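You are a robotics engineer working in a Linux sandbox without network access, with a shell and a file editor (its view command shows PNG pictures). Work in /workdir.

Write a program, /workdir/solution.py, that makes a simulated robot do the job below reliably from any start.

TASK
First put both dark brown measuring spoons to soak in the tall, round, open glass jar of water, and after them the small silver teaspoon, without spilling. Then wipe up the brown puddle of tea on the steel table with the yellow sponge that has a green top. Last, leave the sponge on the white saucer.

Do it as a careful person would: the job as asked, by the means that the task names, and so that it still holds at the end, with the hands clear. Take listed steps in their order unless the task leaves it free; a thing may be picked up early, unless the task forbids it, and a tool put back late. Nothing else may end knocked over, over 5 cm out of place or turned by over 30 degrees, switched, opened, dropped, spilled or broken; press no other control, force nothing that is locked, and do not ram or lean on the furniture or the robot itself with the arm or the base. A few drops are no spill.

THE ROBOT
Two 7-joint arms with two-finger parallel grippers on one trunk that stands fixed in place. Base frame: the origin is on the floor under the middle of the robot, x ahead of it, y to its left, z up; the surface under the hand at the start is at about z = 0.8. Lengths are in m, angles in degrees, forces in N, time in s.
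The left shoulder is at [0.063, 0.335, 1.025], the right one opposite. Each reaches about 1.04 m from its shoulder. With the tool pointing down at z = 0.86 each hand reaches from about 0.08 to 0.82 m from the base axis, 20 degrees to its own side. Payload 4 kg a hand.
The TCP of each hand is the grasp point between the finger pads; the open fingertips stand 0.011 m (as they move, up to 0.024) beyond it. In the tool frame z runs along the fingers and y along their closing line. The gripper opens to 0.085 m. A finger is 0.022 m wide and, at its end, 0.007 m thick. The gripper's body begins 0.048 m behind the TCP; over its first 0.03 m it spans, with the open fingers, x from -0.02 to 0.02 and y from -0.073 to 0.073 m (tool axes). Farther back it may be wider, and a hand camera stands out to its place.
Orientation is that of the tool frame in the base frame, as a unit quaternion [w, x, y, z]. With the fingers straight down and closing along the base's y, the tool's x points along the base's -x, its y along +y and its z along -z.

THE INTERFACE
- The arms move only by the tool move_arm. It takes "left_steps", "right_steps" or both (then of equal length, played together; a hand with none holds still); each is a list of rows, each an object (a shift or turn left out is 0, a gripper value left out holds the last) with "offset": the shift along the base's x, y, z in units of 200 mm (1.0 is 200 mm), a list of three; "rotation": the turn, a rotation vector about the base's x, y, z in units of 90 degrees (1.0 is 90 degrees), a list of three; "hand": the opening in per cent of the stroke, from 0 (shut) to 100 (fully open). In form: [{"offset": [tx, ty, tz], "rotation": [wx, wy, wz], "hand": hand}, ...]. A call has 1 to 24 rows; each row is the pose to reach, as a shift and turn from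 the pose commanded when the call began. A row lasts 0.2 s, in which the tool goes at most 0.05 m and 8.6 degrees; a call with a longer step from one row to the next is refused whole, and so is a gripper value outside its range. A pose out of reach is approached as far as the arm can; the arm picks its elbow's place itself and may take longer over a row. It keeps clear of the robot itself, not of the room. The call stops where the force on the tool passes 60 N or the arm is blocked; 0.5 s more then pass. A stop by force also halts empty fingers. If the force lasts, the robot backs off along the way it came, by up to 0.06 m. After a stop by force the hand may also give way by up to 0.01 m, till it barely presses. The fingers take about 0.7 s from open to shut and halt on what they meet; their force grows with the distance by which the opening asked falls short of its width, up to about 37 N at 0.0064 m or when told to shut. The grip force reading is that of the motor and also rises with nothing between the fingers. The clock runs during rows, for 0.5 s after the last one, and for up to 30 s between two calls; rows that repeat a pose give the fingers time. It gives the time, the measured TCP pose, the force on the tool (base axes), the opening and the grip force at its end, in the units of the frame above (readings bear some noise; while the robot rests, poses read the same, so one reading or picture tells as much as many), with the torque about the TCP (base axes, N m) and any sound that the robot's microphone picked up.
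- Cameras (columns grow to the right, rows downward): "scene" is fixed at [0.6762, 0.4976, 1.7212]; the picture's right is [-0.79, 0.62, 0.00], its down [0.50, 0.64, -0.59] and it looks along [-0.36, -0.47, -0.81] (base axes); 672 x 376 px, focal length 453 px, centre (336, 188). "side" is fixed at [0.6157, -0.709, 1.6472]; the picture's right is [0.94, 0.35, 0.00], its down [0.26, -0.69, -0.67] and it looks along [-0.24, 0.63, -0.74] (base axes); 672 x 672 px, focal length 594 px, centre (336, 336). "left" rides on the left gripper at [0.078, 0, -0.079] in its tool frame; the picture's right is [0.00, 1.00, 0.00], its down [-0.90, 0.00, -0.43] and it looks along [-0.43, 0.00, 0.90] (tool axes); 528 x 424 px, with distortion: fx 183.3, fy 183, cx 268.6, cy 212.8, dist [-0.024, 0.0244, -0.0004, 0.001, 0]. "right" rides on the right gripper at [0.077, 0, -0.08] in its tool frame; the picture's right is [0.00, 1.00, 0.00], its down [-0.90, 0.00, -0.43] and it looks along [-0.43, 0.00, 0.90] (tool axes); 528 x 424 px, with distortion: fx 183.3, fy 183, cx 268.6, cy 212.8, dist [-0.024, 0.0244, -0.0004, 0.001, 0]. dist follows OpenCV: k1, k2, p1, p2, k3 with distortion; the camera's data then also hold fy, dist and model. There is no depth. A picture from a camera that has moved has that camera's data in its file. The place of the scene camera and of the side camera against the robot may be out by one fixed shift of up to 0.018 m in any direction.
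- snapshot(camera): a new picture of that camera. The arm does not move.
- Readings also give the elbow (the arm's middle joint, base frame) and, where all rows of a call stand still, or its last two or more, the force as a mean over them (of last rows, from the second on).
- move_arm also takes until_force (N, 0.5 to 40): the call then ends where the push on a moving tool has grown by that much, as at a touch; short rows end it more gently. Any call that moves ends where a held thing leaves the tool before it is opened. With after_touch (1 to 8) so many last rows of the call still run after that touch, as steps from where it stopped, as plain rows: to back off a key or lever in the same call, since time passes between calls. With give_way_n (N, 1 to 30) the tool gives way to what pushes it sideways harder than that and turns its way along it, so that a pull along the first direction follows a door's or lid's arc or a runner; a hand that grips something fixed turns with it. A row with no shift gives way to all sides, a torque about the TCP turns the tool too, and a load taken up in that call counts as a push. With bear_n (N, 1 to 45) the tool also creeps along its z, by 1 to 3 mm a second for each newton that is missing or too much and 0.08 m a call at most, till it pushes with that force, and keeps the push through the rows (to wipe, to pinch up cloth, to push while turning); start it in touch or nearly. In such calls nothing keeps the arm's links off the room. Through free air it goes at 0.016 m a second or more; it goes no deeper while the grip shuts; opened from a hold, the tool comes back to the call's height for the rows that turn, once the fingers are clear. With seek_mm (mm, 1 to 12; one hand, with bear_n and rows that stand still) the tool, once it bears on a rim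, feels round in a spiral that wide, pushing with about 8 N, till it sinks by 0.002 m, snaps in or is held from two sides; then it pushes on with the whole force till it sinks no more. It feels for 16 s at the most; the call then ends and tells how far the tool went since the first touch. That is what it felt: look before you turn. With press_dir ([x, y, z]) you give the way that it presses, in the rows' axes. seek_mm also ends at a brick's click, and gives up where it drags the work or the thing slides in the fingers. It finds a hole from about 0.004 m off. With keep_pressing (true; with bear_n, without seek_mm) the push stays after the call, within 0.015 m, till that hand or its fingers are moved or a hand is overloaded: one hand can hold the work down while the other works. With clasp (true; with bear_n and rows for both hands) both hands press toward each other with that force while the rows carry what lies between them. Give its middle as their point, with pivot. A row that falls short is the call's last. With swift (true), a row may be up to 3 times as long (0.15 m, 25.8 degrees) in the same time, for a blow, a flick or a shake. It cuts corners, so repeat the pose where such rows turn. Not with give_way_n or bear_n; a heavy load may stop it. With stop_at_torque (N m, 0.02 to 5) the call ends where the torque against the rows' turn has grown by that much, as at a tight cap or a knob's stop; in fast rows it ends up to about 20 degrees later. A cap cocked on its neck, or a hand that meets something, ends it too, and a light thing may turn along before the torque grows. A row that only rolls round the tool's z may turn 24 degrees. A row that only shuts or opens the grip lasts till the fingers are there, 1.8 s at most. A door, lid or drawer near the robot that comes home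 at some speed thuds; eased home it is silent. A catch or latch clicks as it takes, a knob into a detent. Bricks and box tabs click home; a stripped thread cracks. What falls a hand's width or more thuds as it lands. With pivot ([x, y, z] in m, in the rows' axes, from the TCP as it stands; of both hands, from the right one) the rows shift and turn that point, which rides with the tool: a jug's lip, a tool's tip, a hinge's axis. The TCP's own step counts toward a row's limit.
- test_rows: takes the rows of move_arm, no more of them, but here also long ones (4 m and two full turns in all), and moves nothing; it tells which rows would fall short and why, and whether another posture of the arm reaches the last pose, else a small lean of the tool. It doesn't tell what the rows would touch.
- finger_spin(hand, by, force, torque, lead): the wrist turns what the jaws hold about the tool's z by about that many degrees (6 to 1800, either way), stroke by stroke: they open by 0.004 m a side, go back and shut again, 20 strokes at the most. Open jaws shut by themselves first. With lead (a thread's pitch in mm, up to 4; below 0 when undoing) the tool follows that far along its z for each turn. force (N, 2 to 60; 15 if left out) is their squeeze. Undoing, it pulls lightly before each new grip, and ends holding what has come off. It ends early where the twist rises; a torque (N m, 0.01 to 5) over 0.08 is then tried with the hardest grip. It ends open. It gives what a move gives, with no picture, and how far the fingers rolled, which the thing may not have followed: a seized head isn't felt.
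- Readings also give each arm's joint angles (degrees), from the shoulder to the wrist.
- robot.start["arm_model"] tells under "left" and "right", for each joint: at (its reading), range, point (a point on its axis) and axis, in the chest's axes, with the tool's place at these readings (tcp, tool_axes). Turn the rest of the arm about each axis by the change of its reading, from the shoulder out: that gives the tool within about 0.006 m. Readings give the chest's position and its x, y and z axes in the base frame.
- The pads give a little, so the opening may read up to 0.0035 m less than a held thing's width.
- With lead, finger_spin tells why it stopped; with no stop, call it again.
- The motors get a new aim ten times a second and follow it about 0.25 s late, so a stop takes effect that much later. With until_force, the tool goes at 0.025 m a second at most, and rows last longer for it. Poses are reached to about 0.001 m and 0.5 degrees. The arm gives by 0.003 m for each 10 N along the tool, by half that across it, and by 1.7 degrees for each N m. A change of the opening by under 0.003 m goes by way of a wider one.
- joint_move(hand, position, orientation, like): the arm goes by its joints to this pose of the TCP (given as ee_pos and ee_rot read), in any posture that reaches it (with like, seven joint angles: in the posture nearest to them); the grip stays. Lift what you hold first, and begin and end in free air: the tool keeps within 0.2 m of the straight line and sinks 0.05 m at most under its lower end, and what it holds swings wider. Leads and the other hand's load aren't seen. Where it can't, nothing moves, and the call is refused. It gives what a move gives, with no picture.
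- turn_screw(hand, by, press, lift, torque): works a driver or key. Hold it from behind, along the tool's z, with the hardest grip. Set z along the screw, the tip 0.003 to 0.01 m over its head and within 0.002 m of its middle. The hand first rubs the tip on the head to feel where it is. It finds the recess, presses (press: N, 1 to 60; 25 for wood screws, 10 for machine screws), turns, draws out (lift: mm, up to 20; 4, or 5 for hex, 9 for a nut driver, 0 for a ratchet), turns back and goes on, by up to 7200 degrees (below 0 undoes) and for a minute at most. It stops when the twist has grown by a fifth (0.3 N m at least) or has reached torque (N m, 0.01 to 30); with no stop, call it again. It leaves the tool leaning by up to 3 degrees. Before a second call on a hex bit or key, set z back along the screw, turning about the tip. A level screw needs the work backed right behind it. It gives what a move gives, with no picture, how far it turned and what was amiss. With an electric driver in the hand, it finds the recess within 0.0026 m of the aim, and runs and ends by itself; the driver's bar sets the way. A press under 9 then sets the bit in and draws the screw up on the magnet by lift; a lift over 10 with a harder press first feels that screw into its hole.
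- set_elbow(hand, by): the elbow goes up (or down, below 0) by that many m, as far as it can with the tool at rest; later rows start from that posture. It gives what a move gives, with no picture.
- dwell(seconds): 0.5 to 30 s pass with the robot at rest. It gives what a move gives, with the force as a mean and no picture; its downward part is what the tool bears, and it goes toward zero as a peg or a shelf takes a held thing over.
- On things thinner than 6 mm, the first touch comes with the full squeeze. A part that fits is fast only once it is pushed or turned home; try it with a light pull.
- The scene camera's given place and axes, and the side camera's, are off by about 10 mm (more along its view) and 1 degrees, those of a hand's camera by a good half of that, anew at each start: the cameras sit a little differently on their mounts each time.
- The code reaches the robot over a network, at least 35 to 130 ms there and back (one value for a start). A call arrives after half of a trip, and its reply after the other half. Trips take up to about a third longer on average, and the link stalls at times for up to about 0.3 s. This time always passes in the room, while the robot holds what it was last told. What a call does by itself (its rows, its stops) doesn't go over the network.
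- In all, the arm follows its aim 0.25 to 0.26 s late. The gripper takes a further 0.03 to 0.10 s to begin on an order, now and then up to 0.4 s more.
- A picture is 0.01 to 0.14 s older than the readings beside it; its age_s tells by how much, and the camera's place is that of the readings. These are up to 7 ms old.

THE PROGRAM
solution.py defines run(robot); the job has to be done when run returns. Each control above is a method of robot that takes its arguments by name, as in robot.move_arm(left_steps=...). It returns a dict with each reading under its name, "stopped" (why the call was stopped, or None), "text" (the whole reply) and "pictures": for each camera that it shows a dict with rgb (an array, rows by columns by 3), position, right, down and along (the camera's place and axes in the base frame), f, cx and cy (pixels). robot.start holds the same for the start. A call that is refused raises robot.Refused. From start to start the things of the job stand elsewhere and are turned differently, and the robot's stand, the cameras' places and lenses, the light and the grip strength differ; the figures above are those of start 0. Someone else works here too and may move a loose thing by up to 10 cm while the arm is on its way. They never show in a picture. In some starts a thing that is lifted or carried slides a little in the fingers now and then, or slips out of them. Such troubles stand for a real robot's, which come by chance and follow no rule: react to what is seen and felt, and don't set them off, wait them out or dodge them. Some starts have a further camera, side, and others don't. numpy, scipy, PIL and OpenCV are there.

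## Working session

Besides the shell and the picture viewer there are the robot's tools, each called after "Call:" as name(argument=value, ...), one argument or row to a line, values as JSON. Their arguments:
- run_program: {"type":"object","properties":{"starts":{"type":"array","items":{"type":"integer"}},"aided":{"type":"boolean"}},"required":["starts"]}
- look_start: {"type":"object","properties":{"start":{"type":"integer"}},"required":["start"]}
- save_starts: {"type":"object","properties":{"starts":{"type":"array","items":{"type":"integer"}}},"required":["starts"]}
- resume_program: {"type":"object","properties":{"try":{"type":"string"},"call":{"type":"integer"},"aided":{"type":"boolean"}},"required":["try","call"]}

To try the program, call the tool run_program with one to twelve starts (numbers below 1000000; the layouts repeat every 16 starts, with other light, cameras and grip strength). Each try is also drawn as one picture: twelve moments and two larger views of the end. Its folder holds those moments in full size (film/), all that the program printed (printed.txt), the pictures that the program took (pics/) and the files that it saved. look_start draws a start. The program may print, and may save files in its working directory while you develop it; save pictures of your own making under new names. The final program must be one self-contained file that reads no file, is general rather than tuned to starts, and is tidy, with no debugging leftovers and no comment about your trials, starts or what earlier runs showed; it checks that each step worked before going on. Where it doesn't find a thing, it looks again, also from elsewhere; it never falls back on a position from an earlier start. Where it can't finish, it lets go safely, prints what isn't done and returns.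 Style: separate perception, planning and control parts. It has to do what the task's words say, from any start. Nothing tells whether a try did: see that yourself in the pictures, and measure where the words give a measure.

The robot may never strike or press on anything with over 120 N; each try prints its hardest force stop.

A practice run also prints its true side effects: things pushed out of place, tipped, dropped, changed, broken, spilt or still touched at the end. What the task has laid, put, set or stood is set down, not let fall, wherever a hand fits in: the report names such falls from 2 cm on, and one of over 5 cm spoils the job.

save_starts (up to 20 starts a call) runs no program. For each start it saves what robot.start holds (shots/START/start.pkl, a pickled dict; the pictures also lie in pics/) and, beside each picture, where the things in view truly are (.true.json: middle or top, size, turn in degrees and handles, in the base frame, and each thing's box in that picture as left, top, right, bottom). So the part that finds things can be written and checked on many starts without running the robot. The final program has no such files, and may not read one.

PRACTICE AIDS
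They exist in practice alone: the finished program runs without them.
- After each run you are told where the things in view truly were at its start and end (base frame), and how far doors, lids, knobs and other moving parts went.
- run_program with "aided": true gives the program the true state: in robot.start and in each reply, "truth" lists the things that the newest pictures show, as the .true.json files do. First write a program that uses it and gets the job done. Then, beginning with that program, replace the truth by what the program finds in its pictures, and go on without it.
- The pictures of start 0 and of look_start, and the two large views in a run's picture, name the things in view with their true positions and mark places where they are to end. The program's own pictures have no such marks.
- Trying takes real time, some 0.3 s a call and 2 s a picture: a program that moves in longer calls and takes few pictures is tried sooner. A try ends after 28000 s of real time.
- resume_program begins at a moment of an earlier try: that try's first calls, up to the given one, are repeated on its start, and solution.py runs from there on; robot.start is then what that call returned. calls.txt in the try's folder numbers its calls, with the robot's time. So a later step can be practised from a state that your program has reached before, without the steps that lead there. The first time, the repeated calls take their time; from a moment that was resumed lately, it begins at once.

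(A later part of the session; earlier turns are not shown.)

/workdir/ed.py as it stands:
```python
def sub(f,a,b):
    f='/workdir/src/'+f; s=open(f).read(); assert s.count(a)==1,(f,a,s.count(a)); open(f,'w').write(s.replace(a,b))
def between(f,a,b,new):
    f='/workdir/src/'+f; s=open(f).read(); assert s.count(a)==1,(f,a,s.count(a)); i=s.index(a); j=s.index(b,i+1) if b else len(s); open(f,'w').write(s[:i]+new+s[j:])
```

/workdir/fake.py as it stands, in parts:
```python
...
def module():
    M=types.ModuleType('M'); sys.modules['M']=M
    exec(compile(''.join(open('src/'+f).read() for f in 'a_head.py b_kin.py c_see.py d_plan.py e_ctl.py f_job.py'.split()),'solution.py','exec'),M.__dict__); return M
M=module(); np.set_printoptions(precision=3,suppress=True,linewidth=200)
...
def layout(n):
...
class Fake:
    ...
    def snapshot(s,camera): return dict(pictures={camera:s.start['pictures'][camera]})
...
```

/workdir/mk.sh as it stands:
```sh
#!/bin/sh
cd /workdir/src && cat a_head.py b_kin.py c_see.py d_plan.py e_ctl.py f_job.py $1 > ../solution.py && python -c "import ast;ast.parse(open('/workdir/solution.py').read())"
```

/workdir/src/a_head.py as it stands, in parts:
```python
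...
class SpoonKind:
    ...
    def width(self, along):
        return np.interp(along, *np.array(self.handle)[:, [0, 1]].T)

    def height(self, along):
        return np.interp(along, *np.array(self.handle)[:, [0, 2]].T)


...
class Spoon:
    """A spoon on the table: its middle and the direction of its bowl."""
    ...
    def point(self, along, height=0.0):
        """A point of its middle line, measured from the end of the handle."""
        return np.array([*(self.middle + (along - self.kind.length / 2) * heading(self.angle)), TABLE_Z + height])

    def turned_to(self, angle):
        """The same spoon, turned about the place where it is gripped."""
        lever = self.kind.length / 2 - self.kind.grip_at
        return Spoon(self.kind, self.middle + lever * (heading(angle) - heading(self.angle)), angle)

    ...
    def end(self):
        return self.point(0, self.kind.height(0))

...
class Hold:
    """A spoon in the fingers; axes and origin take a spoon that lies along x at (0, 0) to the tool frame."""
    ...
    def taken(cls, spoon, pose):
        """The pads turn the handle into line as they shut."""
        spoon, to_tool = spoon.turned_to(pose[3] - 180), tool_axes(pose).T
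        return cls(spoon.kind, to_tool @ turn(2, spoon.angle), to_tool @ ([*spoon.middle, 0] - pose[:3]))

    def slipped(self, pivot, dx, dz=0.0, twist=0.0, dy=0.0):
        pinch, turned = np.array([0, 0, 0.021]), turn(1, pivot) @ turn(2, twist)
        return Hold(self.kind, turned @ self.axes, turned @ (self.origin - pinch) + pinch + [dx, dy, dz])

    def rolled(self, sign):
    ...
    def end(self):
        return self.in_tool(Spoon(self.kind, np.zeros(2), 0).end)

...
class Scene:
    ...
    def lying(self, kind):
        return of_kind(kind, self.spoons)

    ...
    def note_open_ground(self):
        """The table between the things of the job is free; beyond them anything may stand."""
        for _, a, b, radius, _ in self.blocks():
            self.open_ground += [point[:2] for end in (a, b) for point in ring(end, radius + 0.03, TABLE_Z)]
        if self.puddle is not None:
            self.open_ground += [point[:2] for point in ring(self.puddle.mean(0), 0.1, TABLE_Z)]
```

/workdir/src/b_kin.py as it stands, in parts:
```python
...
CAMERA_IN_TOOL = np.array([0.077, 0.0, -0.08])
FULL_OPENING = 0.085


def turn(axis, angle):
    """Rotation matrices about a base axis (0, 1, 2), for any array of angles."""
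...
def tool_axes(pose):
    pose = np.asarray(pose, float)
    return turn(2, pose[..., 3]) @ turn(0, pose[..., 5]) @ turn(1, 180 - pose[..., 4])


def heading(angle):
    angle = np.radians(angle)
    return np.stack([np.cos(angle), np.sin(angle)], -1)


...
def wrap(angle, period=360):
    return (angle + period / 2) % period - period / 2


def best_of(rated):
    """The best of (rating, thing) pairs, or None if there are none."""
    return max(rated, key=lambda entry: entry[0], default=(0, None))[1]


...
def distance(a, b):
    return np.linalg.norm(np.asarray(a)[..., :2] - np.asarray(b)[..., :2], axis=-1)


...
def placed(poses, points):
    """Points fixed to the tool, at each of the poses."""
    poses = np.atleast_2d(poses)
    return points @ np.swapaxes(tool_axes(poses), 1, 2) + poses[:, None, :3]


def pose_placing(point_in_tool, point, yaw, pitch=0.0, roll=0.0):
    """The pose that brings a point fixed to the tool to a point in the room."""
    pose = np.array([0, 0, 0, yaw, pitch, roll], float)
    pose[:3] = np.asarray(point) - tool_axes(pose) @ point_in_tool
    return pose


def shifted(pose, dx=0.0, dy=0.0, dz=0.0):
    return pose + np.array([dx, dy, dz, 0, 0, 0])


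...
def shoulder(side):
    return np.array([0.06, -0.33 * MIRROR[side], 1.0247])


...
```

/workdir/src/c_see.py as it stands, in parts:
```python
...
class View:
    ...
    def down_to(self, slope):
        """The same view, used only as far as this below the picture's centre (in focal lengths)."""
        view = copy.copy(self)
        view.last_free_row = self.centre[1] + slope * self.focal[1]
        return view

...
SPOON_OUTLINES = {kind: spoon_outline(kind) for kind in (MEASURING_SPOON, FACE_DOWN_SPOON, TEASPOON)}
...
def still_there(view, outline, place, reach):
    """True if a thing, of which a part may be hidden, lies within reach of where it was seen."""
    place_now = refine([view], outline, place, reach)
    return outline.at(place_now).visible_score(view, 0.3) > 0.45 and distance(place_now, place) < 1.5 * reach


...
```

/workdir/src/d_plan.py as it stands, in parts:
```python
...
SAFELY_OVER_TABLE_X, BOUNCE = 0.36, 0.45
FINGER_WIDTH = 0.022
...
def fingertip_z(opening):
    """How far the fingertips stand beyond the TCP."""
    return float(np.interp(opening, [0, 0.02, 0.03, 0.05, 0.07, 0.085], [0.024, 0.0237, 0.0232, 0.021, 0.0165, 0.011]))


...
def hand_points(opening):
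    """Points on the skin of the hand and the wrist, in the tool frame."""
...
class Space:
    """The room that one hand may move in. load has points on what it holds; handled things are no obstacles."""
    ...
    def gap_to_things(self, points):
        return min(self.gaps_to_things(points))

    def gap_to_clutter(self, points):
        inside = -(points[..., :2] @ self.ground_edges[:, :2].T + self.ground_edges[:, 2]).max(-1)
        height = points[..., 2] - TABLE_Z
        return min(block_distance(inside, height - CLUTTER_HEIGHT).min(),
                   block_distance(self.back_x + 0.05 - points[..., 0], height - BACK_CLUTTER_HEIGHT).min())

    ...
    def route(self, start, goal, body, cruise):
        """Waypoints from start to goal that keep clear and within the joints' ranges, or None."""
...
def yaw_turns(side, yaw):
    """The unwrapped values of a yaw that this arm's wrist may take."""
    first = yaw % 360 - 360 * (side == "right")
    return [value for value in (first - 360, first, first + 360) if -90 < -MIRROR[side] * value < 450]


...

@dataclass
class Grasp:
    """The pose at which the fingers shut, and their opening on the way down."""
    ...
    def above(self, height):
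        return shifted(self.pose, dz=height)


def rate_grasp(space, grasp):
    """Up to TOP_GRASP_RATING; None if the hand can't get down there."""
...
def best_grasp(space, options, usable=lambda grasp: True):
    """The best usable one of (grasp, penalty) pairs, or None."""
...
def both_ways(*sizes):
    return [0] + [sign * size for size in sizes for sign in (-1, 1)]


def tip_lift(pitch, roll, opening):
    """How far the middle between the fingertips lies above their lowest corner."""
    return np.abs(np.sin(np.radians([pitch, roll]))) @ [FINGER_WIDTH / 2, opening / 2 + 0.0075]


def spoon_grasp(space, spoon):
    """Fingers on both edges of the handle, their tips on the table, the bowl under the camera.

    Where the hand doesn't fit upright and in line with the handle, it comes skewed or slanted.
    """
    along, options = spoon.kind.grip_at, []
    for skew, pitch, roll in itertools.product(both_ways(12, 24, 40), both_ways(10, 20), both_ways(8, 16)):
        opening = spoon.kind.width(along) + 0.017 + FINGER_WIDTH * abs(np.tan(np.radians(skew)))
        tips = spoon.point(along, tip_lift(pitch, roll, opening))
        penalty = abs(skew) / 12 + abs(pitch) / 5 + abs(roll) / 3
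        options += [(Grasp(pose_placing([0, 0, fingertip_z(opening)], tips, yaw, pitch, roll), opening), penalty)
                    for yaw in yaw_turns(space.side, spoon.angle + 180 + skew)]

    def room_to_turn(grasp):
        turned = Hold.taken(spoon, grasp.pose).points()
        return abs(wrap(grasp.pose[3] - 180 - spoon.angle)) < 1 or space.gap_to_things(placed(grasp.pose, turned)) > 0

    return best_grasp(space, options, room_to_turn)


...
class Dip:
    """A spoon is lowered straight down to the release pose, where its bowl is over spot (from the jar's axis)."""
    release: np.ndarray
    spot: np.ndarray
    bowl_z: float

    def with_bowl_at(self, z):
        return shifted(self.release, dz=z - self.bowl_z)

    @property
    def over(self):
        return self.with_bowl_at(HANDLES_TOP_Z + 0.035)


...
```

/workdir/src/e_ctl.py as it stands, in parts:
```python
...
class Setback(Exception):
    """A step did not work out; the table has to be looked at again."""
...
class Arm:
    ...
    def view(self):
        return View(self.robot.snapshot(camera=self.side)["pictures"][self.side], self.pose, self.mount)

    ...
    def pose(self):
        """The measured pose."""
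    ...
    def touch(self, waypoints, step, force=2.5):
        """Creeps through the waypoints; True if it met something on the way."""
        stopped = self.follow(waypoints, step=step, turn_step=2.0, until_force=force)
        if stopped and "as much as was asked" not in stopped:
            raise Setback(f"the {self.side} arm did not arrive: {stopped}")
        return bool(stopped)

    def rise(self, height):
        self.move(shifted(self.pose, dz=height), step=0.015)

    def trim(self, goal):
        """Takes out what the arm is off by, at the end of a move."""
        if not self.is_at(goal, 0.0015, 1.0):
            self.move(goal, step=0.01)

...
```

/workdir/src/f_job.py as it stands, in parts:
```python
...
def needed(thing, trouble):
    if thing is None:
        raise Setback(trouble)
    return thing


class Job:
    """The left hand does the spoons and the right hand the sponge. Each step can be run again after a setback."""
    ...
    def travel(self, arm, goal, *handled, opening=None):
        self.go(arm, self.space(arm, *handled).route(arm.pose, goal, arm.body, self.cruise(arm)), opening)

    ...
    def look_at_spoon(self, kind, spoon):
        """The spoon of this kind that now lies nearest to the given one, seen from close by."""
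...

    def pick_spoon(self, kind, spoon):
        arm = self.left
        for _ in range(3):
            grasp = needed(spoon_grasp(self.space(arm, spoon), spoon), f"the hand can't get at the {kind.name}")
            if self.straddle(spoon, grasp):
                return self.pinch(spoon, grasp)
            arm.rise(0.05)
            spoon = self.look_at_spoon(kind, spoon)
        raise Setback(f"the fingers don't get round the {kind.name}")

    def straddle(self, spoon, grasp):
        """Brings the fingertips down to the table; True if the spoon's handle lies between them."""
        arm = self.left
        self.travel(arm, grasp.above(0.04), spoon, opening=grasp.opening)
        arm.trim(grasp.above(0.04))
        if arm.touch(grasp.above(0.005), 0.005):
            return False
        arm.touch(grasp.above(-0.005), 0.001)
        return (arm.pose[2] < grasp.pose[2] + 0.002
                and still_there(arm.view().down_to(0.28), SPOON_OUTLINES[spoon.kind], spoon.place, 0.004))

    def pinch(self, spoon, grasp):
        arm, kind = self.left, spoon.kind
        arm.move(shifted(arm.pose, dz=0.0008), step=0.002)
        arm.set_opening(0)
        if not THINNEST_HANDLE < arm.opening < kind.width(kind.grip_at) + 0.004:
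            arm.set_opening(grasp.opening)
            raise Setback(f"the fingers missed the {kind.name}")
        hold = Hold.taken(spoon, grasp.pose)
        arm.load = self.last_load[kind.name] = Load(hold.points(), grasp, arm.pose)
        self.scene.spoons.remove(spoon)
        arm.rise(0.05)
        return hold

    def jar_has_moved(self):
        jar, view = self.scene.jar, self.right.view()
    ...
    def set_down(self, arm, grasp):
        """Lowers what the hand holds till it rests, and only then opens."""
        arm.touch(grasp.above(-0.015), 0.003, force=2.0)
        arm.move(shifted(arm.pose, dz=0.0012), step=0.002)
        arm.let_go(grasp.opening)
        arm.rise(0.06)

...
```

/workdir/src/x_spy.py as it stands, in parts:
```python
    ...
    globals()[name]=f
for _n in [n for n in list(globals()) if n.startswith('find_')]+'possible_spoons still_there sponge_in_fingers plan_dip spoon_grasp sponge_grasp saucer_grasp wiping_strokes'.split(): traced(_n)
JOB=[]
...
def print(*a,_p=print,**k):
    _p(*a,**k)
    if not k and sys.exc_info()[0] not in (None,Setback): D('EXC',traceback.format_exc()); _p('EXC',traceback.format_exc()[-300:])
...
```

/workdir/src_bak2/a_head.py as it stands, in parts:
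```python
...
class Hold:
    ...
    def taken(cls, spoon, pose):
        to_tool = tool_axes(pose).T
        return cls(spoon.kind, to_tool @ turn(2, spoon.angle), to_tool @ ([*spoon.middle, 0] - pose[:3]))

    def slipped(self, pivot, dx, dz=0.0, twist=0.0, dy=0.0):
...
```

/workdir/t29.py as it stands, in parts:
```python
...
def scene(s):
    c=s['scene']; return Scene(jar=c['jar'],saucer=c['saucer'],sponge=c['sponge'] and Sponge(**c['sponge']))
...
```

View /workdir/v/a.png

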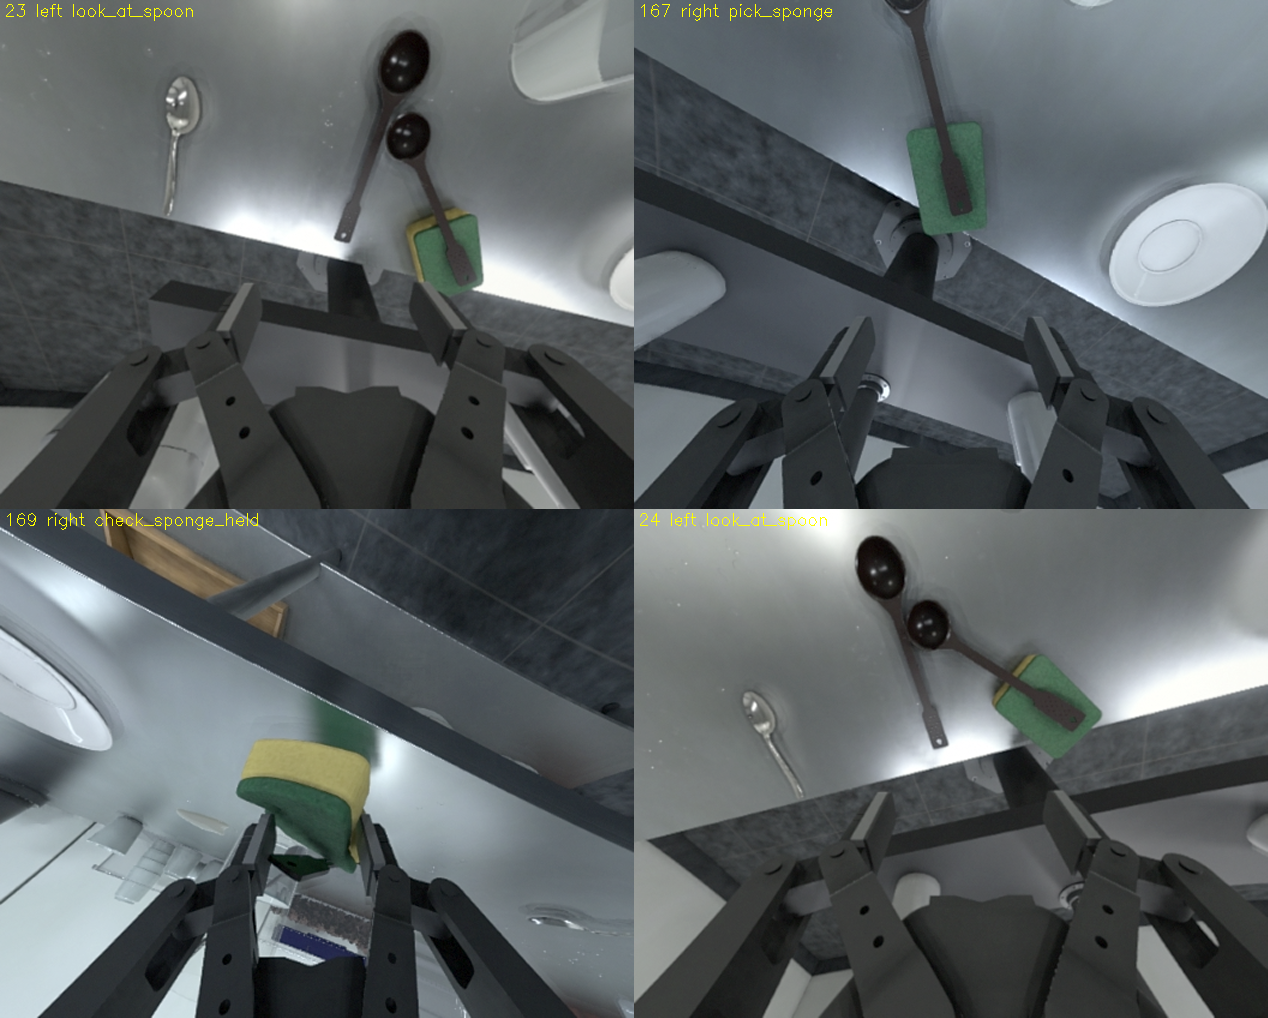

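```bash
cd /workdir; grep -n "turned_to\|straddle\|SAFELY_OVER" src/[a-f]*.py; python - <<'E'
from ed import *
between('a_head.py','    def turned_to(self, angle):','    @property\n    def end(self):\n        return self.point','''    def turned(self, by, about):
        return Spoon(self.kind, about + turn(2, by)[:2, :2] @ (self.middle - about), self.angle + by)

''')
sub('a_head.py','''        spoon, to_tool = spoon.turned_to(pose[3] - 180), tool_axes(pose).T
''','''        to_tool = tool_axes(pose).T
        spoon = spoon.turned(wrap(pose[3] - spoon.angle, 180), about=(pose[:3] + PINCH @ to_tool)[:2])
''')
sub('a_head.py','''        pinch, turned = np.array([0, 0, 0.021]), turn(1, pivot) @ turn(2, twist)
        return Hold(self.kind, turned @ self.axes, turned @ (self.origin - pinch) + pinch + [dx, dy, dz])
''','''        turned = turn(1, pivot) @ turn(2, twist)
        return Hold(self.kind, turned @ self.axes, turned @ (self.origin - PINCH) + PINCH + [dx, dy, dz])
''')
sub('b_kin.py','FULL_OPENING = 0.085\n','PINCH = np.array([0.0, 0.0, 0.021])\nFULL_OPENING = 0.085\n')
between('d_plan.py','def spoon_grasp(space, spoon):','@dataclass\nclass Dip:','''def handle_grasp(space, spoon, places, facings, pitches):
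    """Fingers on both edges of the handle, at one of the places along it, with their tips on the table.

    Where the hand doesn't fit upright and in line with the handle, it comes skewed or slanted.
    """
    kind, options = spoon.kind, []
    for along, skew, pitch, roll in itertools.product(places, both_ways(12, 24, 40), pitches, both_ways(8, 16)):
        opening = kind.width(along) + 0.017 + FINGER_WIDTH * abs(np.tan(np.radians(skew)))
        if tip_lift(0, roll, opening) < kind.height(along) + 0.002:
            tips = spoon.point(along, tip_lift(pitch, roll, opening))
            penalty = abs(skew) / 12 + abs(pitch) / 5 + abs(roll) / 3
            options += [(Grasp(pose_placing([0, 0, fingertip_z(opening)], tips, yaw, pitch, roll), opening), penalty)
                        for facing in facings for yaw in yaw_turns(space.side, spoon.angle + facing + skew)]

    def room_to_turn(grasp):
        turned = placed(grasp.pose, Hold.taken(spoon, grasp.pose).points())
        return abs(wrap(grasp.pose[3] - spoon.angle, 180)) < 1 or space.gap_to_things(turned) > 0

    return best_grasp(space, options, room_to_turn)


def spoon_grasp(space, spoon):
    """The grasp for a dip, with the bowl under the camera."""
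    return handle_grasp(space, spoon, [spoon.kind.grip_at], [180], both_ways(10, 20))


def plan_shift(space, spoon):
    """For a spoon that lies too near something: any grasp of its handle, and the same at a place in the open."""
    places = np.linspace(spoon.kind.handle[-2][0] - 0.01, 0.015, 5)
    grasp = handle_grasp(space, spoon, places, [180, 0], both_ways(15, 30) + [-45])
    if grasp is None:
        return None
    held, rated = Hold.taken(spoon, grasp.pose).points(), []
    for reach, direction in itertools.product((0.06, 0.1, 0.15, 0.2), range(0, 360, 30)):
        there = Grasp(shifted(grasp.pose, *(reach * heading(direction))), grasp.opening)
        points = placed(there.pose, held)
        room = min(space.gap_to_things(points), space.gap_to_clutter(points), 0.07)
        if room > 0.01 and points[..., 0].min() > SAFELY_OVER_TABLE_X and (rating := rate_grasp(space, there)):
            rated.append((rating + 100 * room - 10 * reach, (grasp, there)))
    return best_of(rated)


''')
between('f_job.py','    def pick_spoon(self, kind, spoon):','    def pinch(self, spoon, grasp):','''    def pick_spoon(self, kind, spoon):
        arm = self.left
        for _ in range(4):
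            grasp = spoon_grasp(self.space(arm, spoon), spoon)
            if grasp is None:
                spoon = self.move_into_the_open(spoon)
            elif (self.straddle(spoon, grasp)
                  and still_there(arm.view().down_to(0.28), SPOON_OUTLINES[spoon.kind], spoon.place, 0.004)):
                return self.pinch(spoon, grasp)
            else:
                arm.rise(0.05)
            spoon = self.look_at_spoon(kind, spoon)
        raise Setback(f"the fingers don't get round the {kind.name}")

    def move_into_the_open(self, spoon):
        arm, trouble = self.left, f"the hand can't get at the {spoon.kind.name}"
        grasp, there = needed(plan_shift(self.space(arm, spoon), spoon), trouble)
        if not self.straddle(spoon, grasp):
            raise Setback(trouble)
        self.pinch(spoon, grasp)
        self.travel(arm, there.above(0.05))
        self.set_down(arm, there)
        self.scene.spoons.append(replace(spoon, middle=spoon.middle + (there.pose - grasp.pose)[:2]))
        return self.scene.spoons[-1]

    def straddle(self, spoon, grasp):
        """Brings the fingertips down to the table on both sides of the handle; False if they land on something."""
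        arm = self.left
        self.travel(arm, grasp.above(0.04), spoon, opening=grasp.opening)
        arm.trim(grasp.above(0.04))
        if not arm.touch(grasp.above(0.005), 0.005):
            arm.touch(grasp.above(-0.005), 0.001)
        return arm.pose[2] < grasp.pose[2] + 0.002

''')
sub('x_spy.py',"plan_dip spoon_grasp","plan_dip plan_shift spoon_grasp")
E
cat > t31.py <<'E'
"""random landing places of a dropped spoon: how often is there a grasp, or a shift after which there is one"""
import fake,numpy as np,time,sys
M=fake.M
def one(n):
    r=np.random.default_rng(n); sc=fake.layout(n%16); kind=(M.MEASURING_SPOON,M.FACE_DOWN_SPOON,M.TEASPOON,M.TEASPOON)[n//16%4]
    sc.note_open_ground()
    sc.spoons=[s for s in sc.spoons[1:] if kind.dark and (s is not sc.lying(M.MEASURING_SPOON)[0])]
    while True:
        base=sc.jar if r.random()<0.6 else np.array([0.5,0.15])
        sp=M.Spoon(kind,base+r.uniform(-0.17,0.17,2),r.uniform(0,360))
        pts=np.array([sp.point(a)[:2] for a in np.linspace(0,kind.length,12)])
        if M.distance(pts,sc.jar).min()>0.056 and M.distance(sp.bowl,sc.jar)>0.05+kind.bowl_width/2 and pts[:,0].min()>0.3 and pts[:,0].max()<sc.jar[0]+0.06: break
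    sc.spoons.append(sp); sc.note_open_ground()
    other=np.array([M.shoulder('right'),[0.15,-0.35,1.43],[0.45,-0.42,1.44],[0.45,-0.42,1.13]])
    space=M.Space(sc,'left',other,None,(sp,)); t=time.process_time()
    g=M.spoon_grasp(space,sp)
    if g: return 'ok',f'{n} {g.pose[4:]}'
    p=M.plan_shift(space,sp); t=time.process_time()-t
    info=f'{n} {kind.name} {sp.place} jar {sc.jar} d {M.distance(pts,sc.jar).min():.3f} {t:.1f}s'
    if not p: return 'none',info
    moved=M.Spoon(kind,sp.middle+(p[1].pose-p[0].pose)[:2],sp.angle); sc.spoons[-1]=moved
    g=M.spoon_grasp(M.Space(sc,'left',other,None,(moved,)),moved)
    start=np.array([*(sp.middle-[0.05,0]),1.1,180,0,0])
    w=space.route(start,p[0].above(0.04),M.hand_points(p[0].opening),M.HIGH_CRUISE)
    held=M.Hold.taken(sp,p[0].pose).points(); s2=M.Space(sc,'left',other,held,(moved,))
    w2=s2.route(p[0].above(0.05),p[1].above(0.05),np.vstack([M.hand_points(0.01),held]),M.HIGH_CRUISE)
    return ('shift' if g and w and w2 else 'shiftbad'),info+f' {p[0].pose} by {(p[1].pose-p[0].pose)[:2]} g {bool(g)} ways {w and len(w)} {w2 and len(w2)}'
if __name__=='__main__':
    from multiprocessing import Pool; import collections
    R=Pool(2).map(one,range(int(sys.argv[1])))
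    print(collections.Counter(k for k,_ in R))
    for k,i in R:
        if k!='ok': print(k,i)
E
time python t31.py 192
```

```text
src/a_head.py:83:    def turned_to(self, angle):
src/a_head.py:111:        spoon, to_tool = spoon.turned_to(pose[3] - 180), tool_axes(pose).T
src/d_plan.py:8:SAFELY_OVER_TABLE_X, BOUNCE = 0.36, 0.45
src/d_plan.py:89:        return max(SAFELY_OVER_TABLE_X + (BOUNCE * (z - TABLE_Z) - x).max(), 0)
src/f_job.py:202:            if self.straddle(spoon, grasp):
src/f_job.py:208:    def straddle(self, spoon, grasp):
Counter({'ok': 159, 'shift': 23, 'none': 9, 'shiftbad': 1})
none 1 measuring spoon [  0.476   0.098 147.312] jar [ 0.502 -0.013] d 0.080 10.9s
shift 6 measuring spoon [  0.566   0.243 134.819] jar [0.619 0.288] d 0.069 3.4s [  0.626   0.183   0.825 134.819  15.      0.   ] by [-0.052 -0.03 ] g True ways 4 1
none 17 measuring spoon [  0.385   0.17  132.509] jar [ 0.502 -0.013] d 0.124 0.8s
shift 25 measuring spoon [  0.481   0.254 132.491] jar [0.651 0.35 ] d 0.190 1.0s [  0.46    0.277   0.823 312.491   0.      0.   ] by [0.06 0.  ] g True ways 1 1
shift 30 measuring spoon [  0.705  -0.059 213.337] jar [0.729 0.08 ] d 0.103 0.7s [ 0.677 -0.073  0.826 33.337  0.    -8.   ] by [-0.087 -0.05 ] g True ways 1 1
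shift 33 teaspoon [ 0.525  0.126 91.53 ] jar [ 0.502 -0.013] d 0.073 5.9s [  0.53    0.077   0.828 271.53   15.     -8.   ] by [-0.13   0.075] g True ways 1 3
shift 59 teaspoon [  0.561  -0.206 350.154] jar [ 0.677 -0.038] d 0.186 1.6s [ 0.565 -0.203  0.826 -9.846  0.    -8.   ] by [-0.13  -0.075] g True ways 1 1
shift 61 teaspoon [  0.66    0.272 248.549] jar [0.731 0.252] d 0.074 8.8s [  0.678   0.33    0.828 260.549  15.      8.   ] by [-0.087 -0.05 ] g True ways 3 1
none 65 measuring spoon [  0.499   0.107 308.369] jar [ 0.502 -0.013] d 0.072 12.4s
none 68 measuring spoon [  0.39    0.036 269.663] jar [0.6  0.05] d 0.210 14.1s
shift 69 measuring spoon [  0.43    0.14  103.187] jar [0.539 0.283] d 0.140 1.3s [  0.423   0.17    0.823 283.187   0.      0.   ] by [ 0.173 -0.1  ] g True ways 1 3
shift 72 measuring spoon [ 0.436  0.175 18.681] jar [0.742 0.368] d 0.271 1.5s [  0.465   0.185   0.823 198.681   0.      0.   ] by [0.05  0.087] g True ways 1 1
shift 78 measuring spoon [ 0.788  0.199 89.374] jar [0.729 0.08 ] d 0.063 1.0s [  0.785   0.23    0.826 269.374   0.      8.   ] by [-0.2  0. ] g True ways 1 2
none 81 measuring spoon [  0.404   0.127 219.767] jar [ 0.502 -0.013] d 0.170 8.1s
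shift 84 measuring spoon [  0.535   0.    267.706] jar [0.6  0.05] d 0.064 2.0s [ 0.533 -0.037  0.825 87.706 15.     0.   ] by [-0.052  0.03 ] g True ways 3 1
shift 86 measuring spoon [  0.39    0.189 134.116] jar [0.619 0.288] d 0.233 0.8s [  0.387   0.192   0.823 134.116   0.      0.   ] by [0.087 0.05 ] g True ways 1 1
shift 93 measuring spoon [  0.515   0.136 156.527] jar [0.731 0.252] d 0.201 0.8s [  0.486   0.149   0.823 156.527   0.      0.   ] by [0.03  0.052] g True ways 1 1
shift 108 teaspoon [  0.545   0.02  126.228] jar [0.628 0.034] d 0.075 7.1s [  0.535   0.022   0.83  138.228 -15.    -16.   ] by [ 0.  -0.2] g True ways 1 3
none 129 measuring spoon [  0.412   0.122 321.321] jar [ 0.502 -0.013] d 0.078 1.5s
shift 131 measuring spoon [ 0.534  0.161 53.655] jar [0.695 0.229] d 0.105 1.5s [ 0.553  0.186  0.823 53.655  0.     0.   ] by [0.  0.1] g True ways 1 3
none 132 measuring spoon [  0.537   0.163 338.618] jar [0.6  0.05] d 0.082 11.4s
shift 137 measuring spoon [  0.424   0.125 225.116] jar [0.651 0.35 ] d 0.225 1.8s [ 0.421  0.123  0.823 45.116  0.     0.   ] by [ 0.1   -0.173] g True ways 1 3
shift 138 measuring spoon [ 0.531  0.201 60.807] jar [0.581 0.08 ] d 0.102 1.4s [  0.547   0.228   0.823 240.807   0.      0.   ] by [-0.03   0.052] g True ways 3 1
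shift 140 measuring spoon [ 0.541  0.22  80.347] jar [0.628 0.034] d 0.138 1.9s [  0.546   0.251   0.823 260.347   0.      0.   ] by [-0.075  0.13 ] g True ways 1 3
shift 141 measuring spoon [ 0.669 -0.019 65.217] jar [0.731 0.252] d 0.186 1.1s [  0.682   0.009   0.823 245.217   0.      0.   ] by [-0.173 -0.1  ] g True ways 1 3
shift 147 measuring spoon [  0.426   0.014 250.243] jar [0.695 0.229] d 0.268 0.9s [  0.434   0.037   0.823 250.243   0.      0.   ] by [0.2 0. ] g True ways 1 3
shift 149 measuring spoon [  0.458   0.188 265.843] jar [0.539 0.283] d 0.074 0.9s [ 0.456  0.157  0.823 85.843  0.     0.   ] by [ 0.1   -0.173] g True ways 1 3
shiftbad 150 measuring spoon [  0.555   0.32  219.798] jar [0.619 0.288] d 0.065 4.5s [ 0.523  0.293  0.826 39.798 30.     0.   ] by [-0.06  0.  ] g False ways 3 1
shift 153 measuring spoon [  0.515   0.018 308.375] jar [0.651 0.35 ] d 0.323 0.9s [  0.534  -0.007   0.823 128.375   0.      0.   ] by [ 0.087 -0.05 ] g True ways 1 1
none 154 measuring spoon [  0.405   0.118 353.041] jar [0.581 0.08 ] d 0.086 5.3s
shift 155 measuring spoon [  0.617  -0.069 279.911] jar [ 0.677 -0.038] d 0.065 3.7s [  0.599   0.015   0.828 279.911  15.      8.   ] by [-0.052  0.03 ] g True ways 3 1
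shift 178 teaspoon [  0.346  -0.019 273.78 ] jar [0.726 0.331] d 0.476 2.0s [ 0.343  0.022  0.823 93.78   0.     0.   ] by [0.15 0.  ] g True ways 1 1
none 182 teaspoon [  0.557   0.28  107.213] jar [0.619 0.288] d 0.062 11.4s
real	1m28.136s
user	2m36.954s
sys	0m0.373s
```

```bash
cd /workdir; python - <<'E'
from ed import *
between('d_plan.py','    held, rated = Hold.taken(spoon, grasp.pose).points(), []','    return best_of(rated)\n\n\n@dataclass\nclass Dip','''    held, rated = Hold.taken(spoon, grasp.pose).points(), []
    least_x = min(SAFELY_OVER_TABLE_X, placed(grasp.pose, held)[..., 0].min())
    for reach, direction in itertools.product((0.06, 0.1, 0.15, 0.2), range(0, 360, 30)):
        there = Grasp(shifted(grasp.pose, *(reach * heading(direction))), grasp.opening)
        points, rating = placed(there.pose, held), rate_grasp(space, there)
        room = min(space.gap_to_things(points), space.gap_to_clutter(points), 0.07)
        if rating is not None and room > 0.01 and points[..., 0].min() >= least_x:
            rated.append((rating + 100 * room - 10 * reach, (grasp, there)))
''')
E
cat > src/x_resume.py <<'E'

SOAKED=0
_run2=run
def run(robot):
    start=dict(robot.start); start['pictures']={c:robot.snapshot(camera=c)['pictures'][c] for c in('left','right')}
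    class R:
        Refused=robot.Refused
        def __getattr__(s,n): return start if n=='start' else getattr(robot,n)
    _i=Job.__init__
    def j(s,r): _i(s,r); s.soaking['measuring spoon']=SOAKED
    Job.__init__=j
    _run2(R())
E
grep -n -A8 "TESTDROP" runs/021_start52/dbg.txt | cut -c1-140; grep -n -A8 "TESTDROP teaspoon 0.64" runs/021_start51/dbg.txt | cut -c1-140; sed -n '36,52p' runs/021_start52/calls.txt | cut -c1-100; ./mk.sh "x_spy.py x_resume.py"
```

```text
46:TESTDROP measuring spoon 0.6 [  0.4945   0.157    1.1267 226.4335  35.3895  -0.2328]
47-    82.9 dip_spoon      l  1   p[0.4946, 0.1573, 1.1268] q[14, 36, 21, 52, -39, 118, -51] F[0.1, 0.3, 0.6] w0.0401 g0.1  
48-    84.1 dip_spoon      l  1   p[0.4946, 0.1573, 1.1268] q[14, 36, 21, 52, -39, 118, -51] F[-0.5, -0.4, -0.1] w0.0002 g17.1  
49-SETBACK test drop of the measuring spoon
50-    86.6 park           l  9   p[0.4476, 0.4198, 1.1285] q[9, 12, 29, 79, -6, 90, -27] F[-0.6, 0.4, 0.0] w0.0002 g17.0  
51-    88.4 sweep          r  6   p[0.5501, -0.3595, 1.1095] q[-1, 25, 4, 63, -2, 92, 35] F[-0.1, 0.1, 0.0] w0.0855 g0.1  
52-  pic 14 right sweep
53-    92.2 sweep          r 12   p[0.5606, -0.0194, 1.1104] q[36, 43, 13, 32, -9, 106, -68] F[1.1, 0.0, 0.9] w0.0855 g0.0  
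54-  pic 15 right sweep
265:TESTDROP teaspoon 0.64 [  0.5692   0.3258   1.0802 290.7749  -0.5141   0.3414]
266-   405.0 dip_spoon      l  1   p[0.5693, 0.3258, 1.0802] q[14, 28, 23, 65, -10, 89, -103] F[-0.2, -0.3, -0.6] w0.0399 g0.1  
267-   406.2 dip_spoon      l  1   p[0.5693, 0.3258, 1.0802] q[14, 28, 23, 65, -10, 89, -103] F[0.3, 0.4, -0.5] w0.0 g31.3  
268-SETBACK test drop of the teaspoon
269-   407.8 clear_hands    l  5   p[0.5696, 0.3264, 1.1204] q[13, 28, 24, 57, -10, 97, -104] F[-0.5, 0.1, 0.4] w0.0 g31.3  
270-   409.7 park           l  6   p[0.4499, 0.4198, 1.1309] q[4, 12, 22, 78, -4, 91, -72] F[-0.4, 0.2, 0.0] w0.0 g31.5  
271-   411.7 sweep          r  6   p[0.55, -0.3596, 1.1094] q[3, 25, 11, 64, -4, 92, 37] F[-0.7, 0.5, 0.6] w0.0854 g0.0  
272-  pic 58 right sweep
273-   414.9 sweep          r 12   p[0.5589, -0.02, 1.1094] q[37, 43, 19, 32, -13, 106, -67] F[0.3, 0.8, 0.9] w0.0854 g0.2  
36 92.2 s move_arm
37 92.3 s snapshot
38 96.1 s move_arm
39 96.1 s snapshot
40 98.9 s move_arm
41 102.1 s move_arm
42 102.2 s snapshot
43 105.3 s move_arm
44 105.3 s snapshot
45 107.7 s move_arm
46 110.2 s joint_move
47 110.2 s snapshot
48 114.5 s move_arm
49 114.5 s snapshot
50 116.5 s move_arm
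51 141.7 s move_arm
52 141.8 s snapshot
```

Call:
resume_program(
  try="021_start52",
  call=50,
  aided=true,
)

```text
start 52: the program ran to its end; ended at 828 s after 284 calls; force stops 0; side effects: none; picture: runs/022_start52/film.png
truly, at the start (base frame, m): measuring spoon middle [0.473, 0.249, 0.803], turned 0.0 degrees; glass storage jar middle [0.6, 0.05, 0.882], turned 64.0 degrees; measuring spoon middle [0.47, 0.178, 0.803], turned 0.0 degrees; teaspoon middle [0.423, 0.37, 0.807], turned -13.0 degrees; sponge middle [0.393, 0.058, 0.816]; saucer middle [0.456, -0.202, 0.81], turned 23.0 degrees
truly, at the end (base frame, m): measuring spoon middle [0.587, 0.038, 0.917], turned 115.0 degrees; glass storage jar middle [0.6, 0.05, 0.882], turned 64.0 degrees; measuring spoon middle [0.606, 0.052, 0.895], turned 103.0 degrees; teaspoon middle [0.597, 0.04, 0.865], turned 21.0 degrees; sponge middle [0.456, -0.202, 0.827]; saucer middle [0.456, -0.202, 0.81], turned 23.0 degrees; rock sugar tub middle [0.75, -0.51, 0.835], turned -87.0 degrees; soaking tub middle [0.507, 0.755, 0.847], turned -89.0 degrees
truly, parts that move: front handle of the herb box turns from 0 (shut) to 95 (open) degrees: 0 at the start, 0 to 0 on the way, 0 at the end
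Setback: the fingers missed the measuring spoon.
Setback: the hand can't get at the measuring spoon.
Setback: the fingers missed the measuring spoon.
The job is done.
t 828.4
```

```bash
cd /workdir; sed -n '284,292p' runs/021_start51/dbg.txt | cut -c1-140; awk '$2>430 && $2<460' runs/021_start51/calls.txt
```

```text
   436.1 sweep          l 18   p[0.32, 0.2801, 1.0996] q[29, -7, 16, 103, 2, 84, 17] F[-0.8, 0.0, 0.0] w0.0848 g0.1  
  pic 64 left sweep
   438.3 park           l  7   p[0.4507, 0.4208, 1.1299] q[14, 13, 36, 78, -7, 91, 51] F[0.1, -0.3, 0.4] w0.0848 g0.0  
   440.7 park           l  0 HPOL p[0.4508, 0.4209, 1.1299] q[-11, 12, 3, 77, 0, 91, 43] F[0.0, 0.3, 0.5] w0.0848 g0.1  
    find_jar [0.6953 0.2291] (2.4s)
    find_saucer [ 0.4433 -0.2289] (2.4s)
    find_sponge Sponge(middle=array([ 0.4658, -0.0334]), angle=np.float64(19.273551064997825), bottom_z=0.8) (3.6s)
    possible_spoons [[1.515, teaspoon[  0.619    0.2245 135.8982]], [0.523, teaspoon[  0.4069   0.5923 192.7719]]] (6.0s)
   457.7 look_into_jar  l  9   p[0.6319, 0.2641, 1.0893] q[7, 39, 2, 43, -2, 98, -6] F[0.3, 0.2, -0.3] w0.0848 g0.1  
183 431.7 s move_arm
184 431.8 s snapshot
185 436.1 s move_arm
186 436.2 s snapshot
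187 438.3 s move_arm
188 440.7 s joint_move
189 457.7 s move_arm
190 457.8 s snapshot
191 459.3 s move_arm
192 459.4 s snapshot
```

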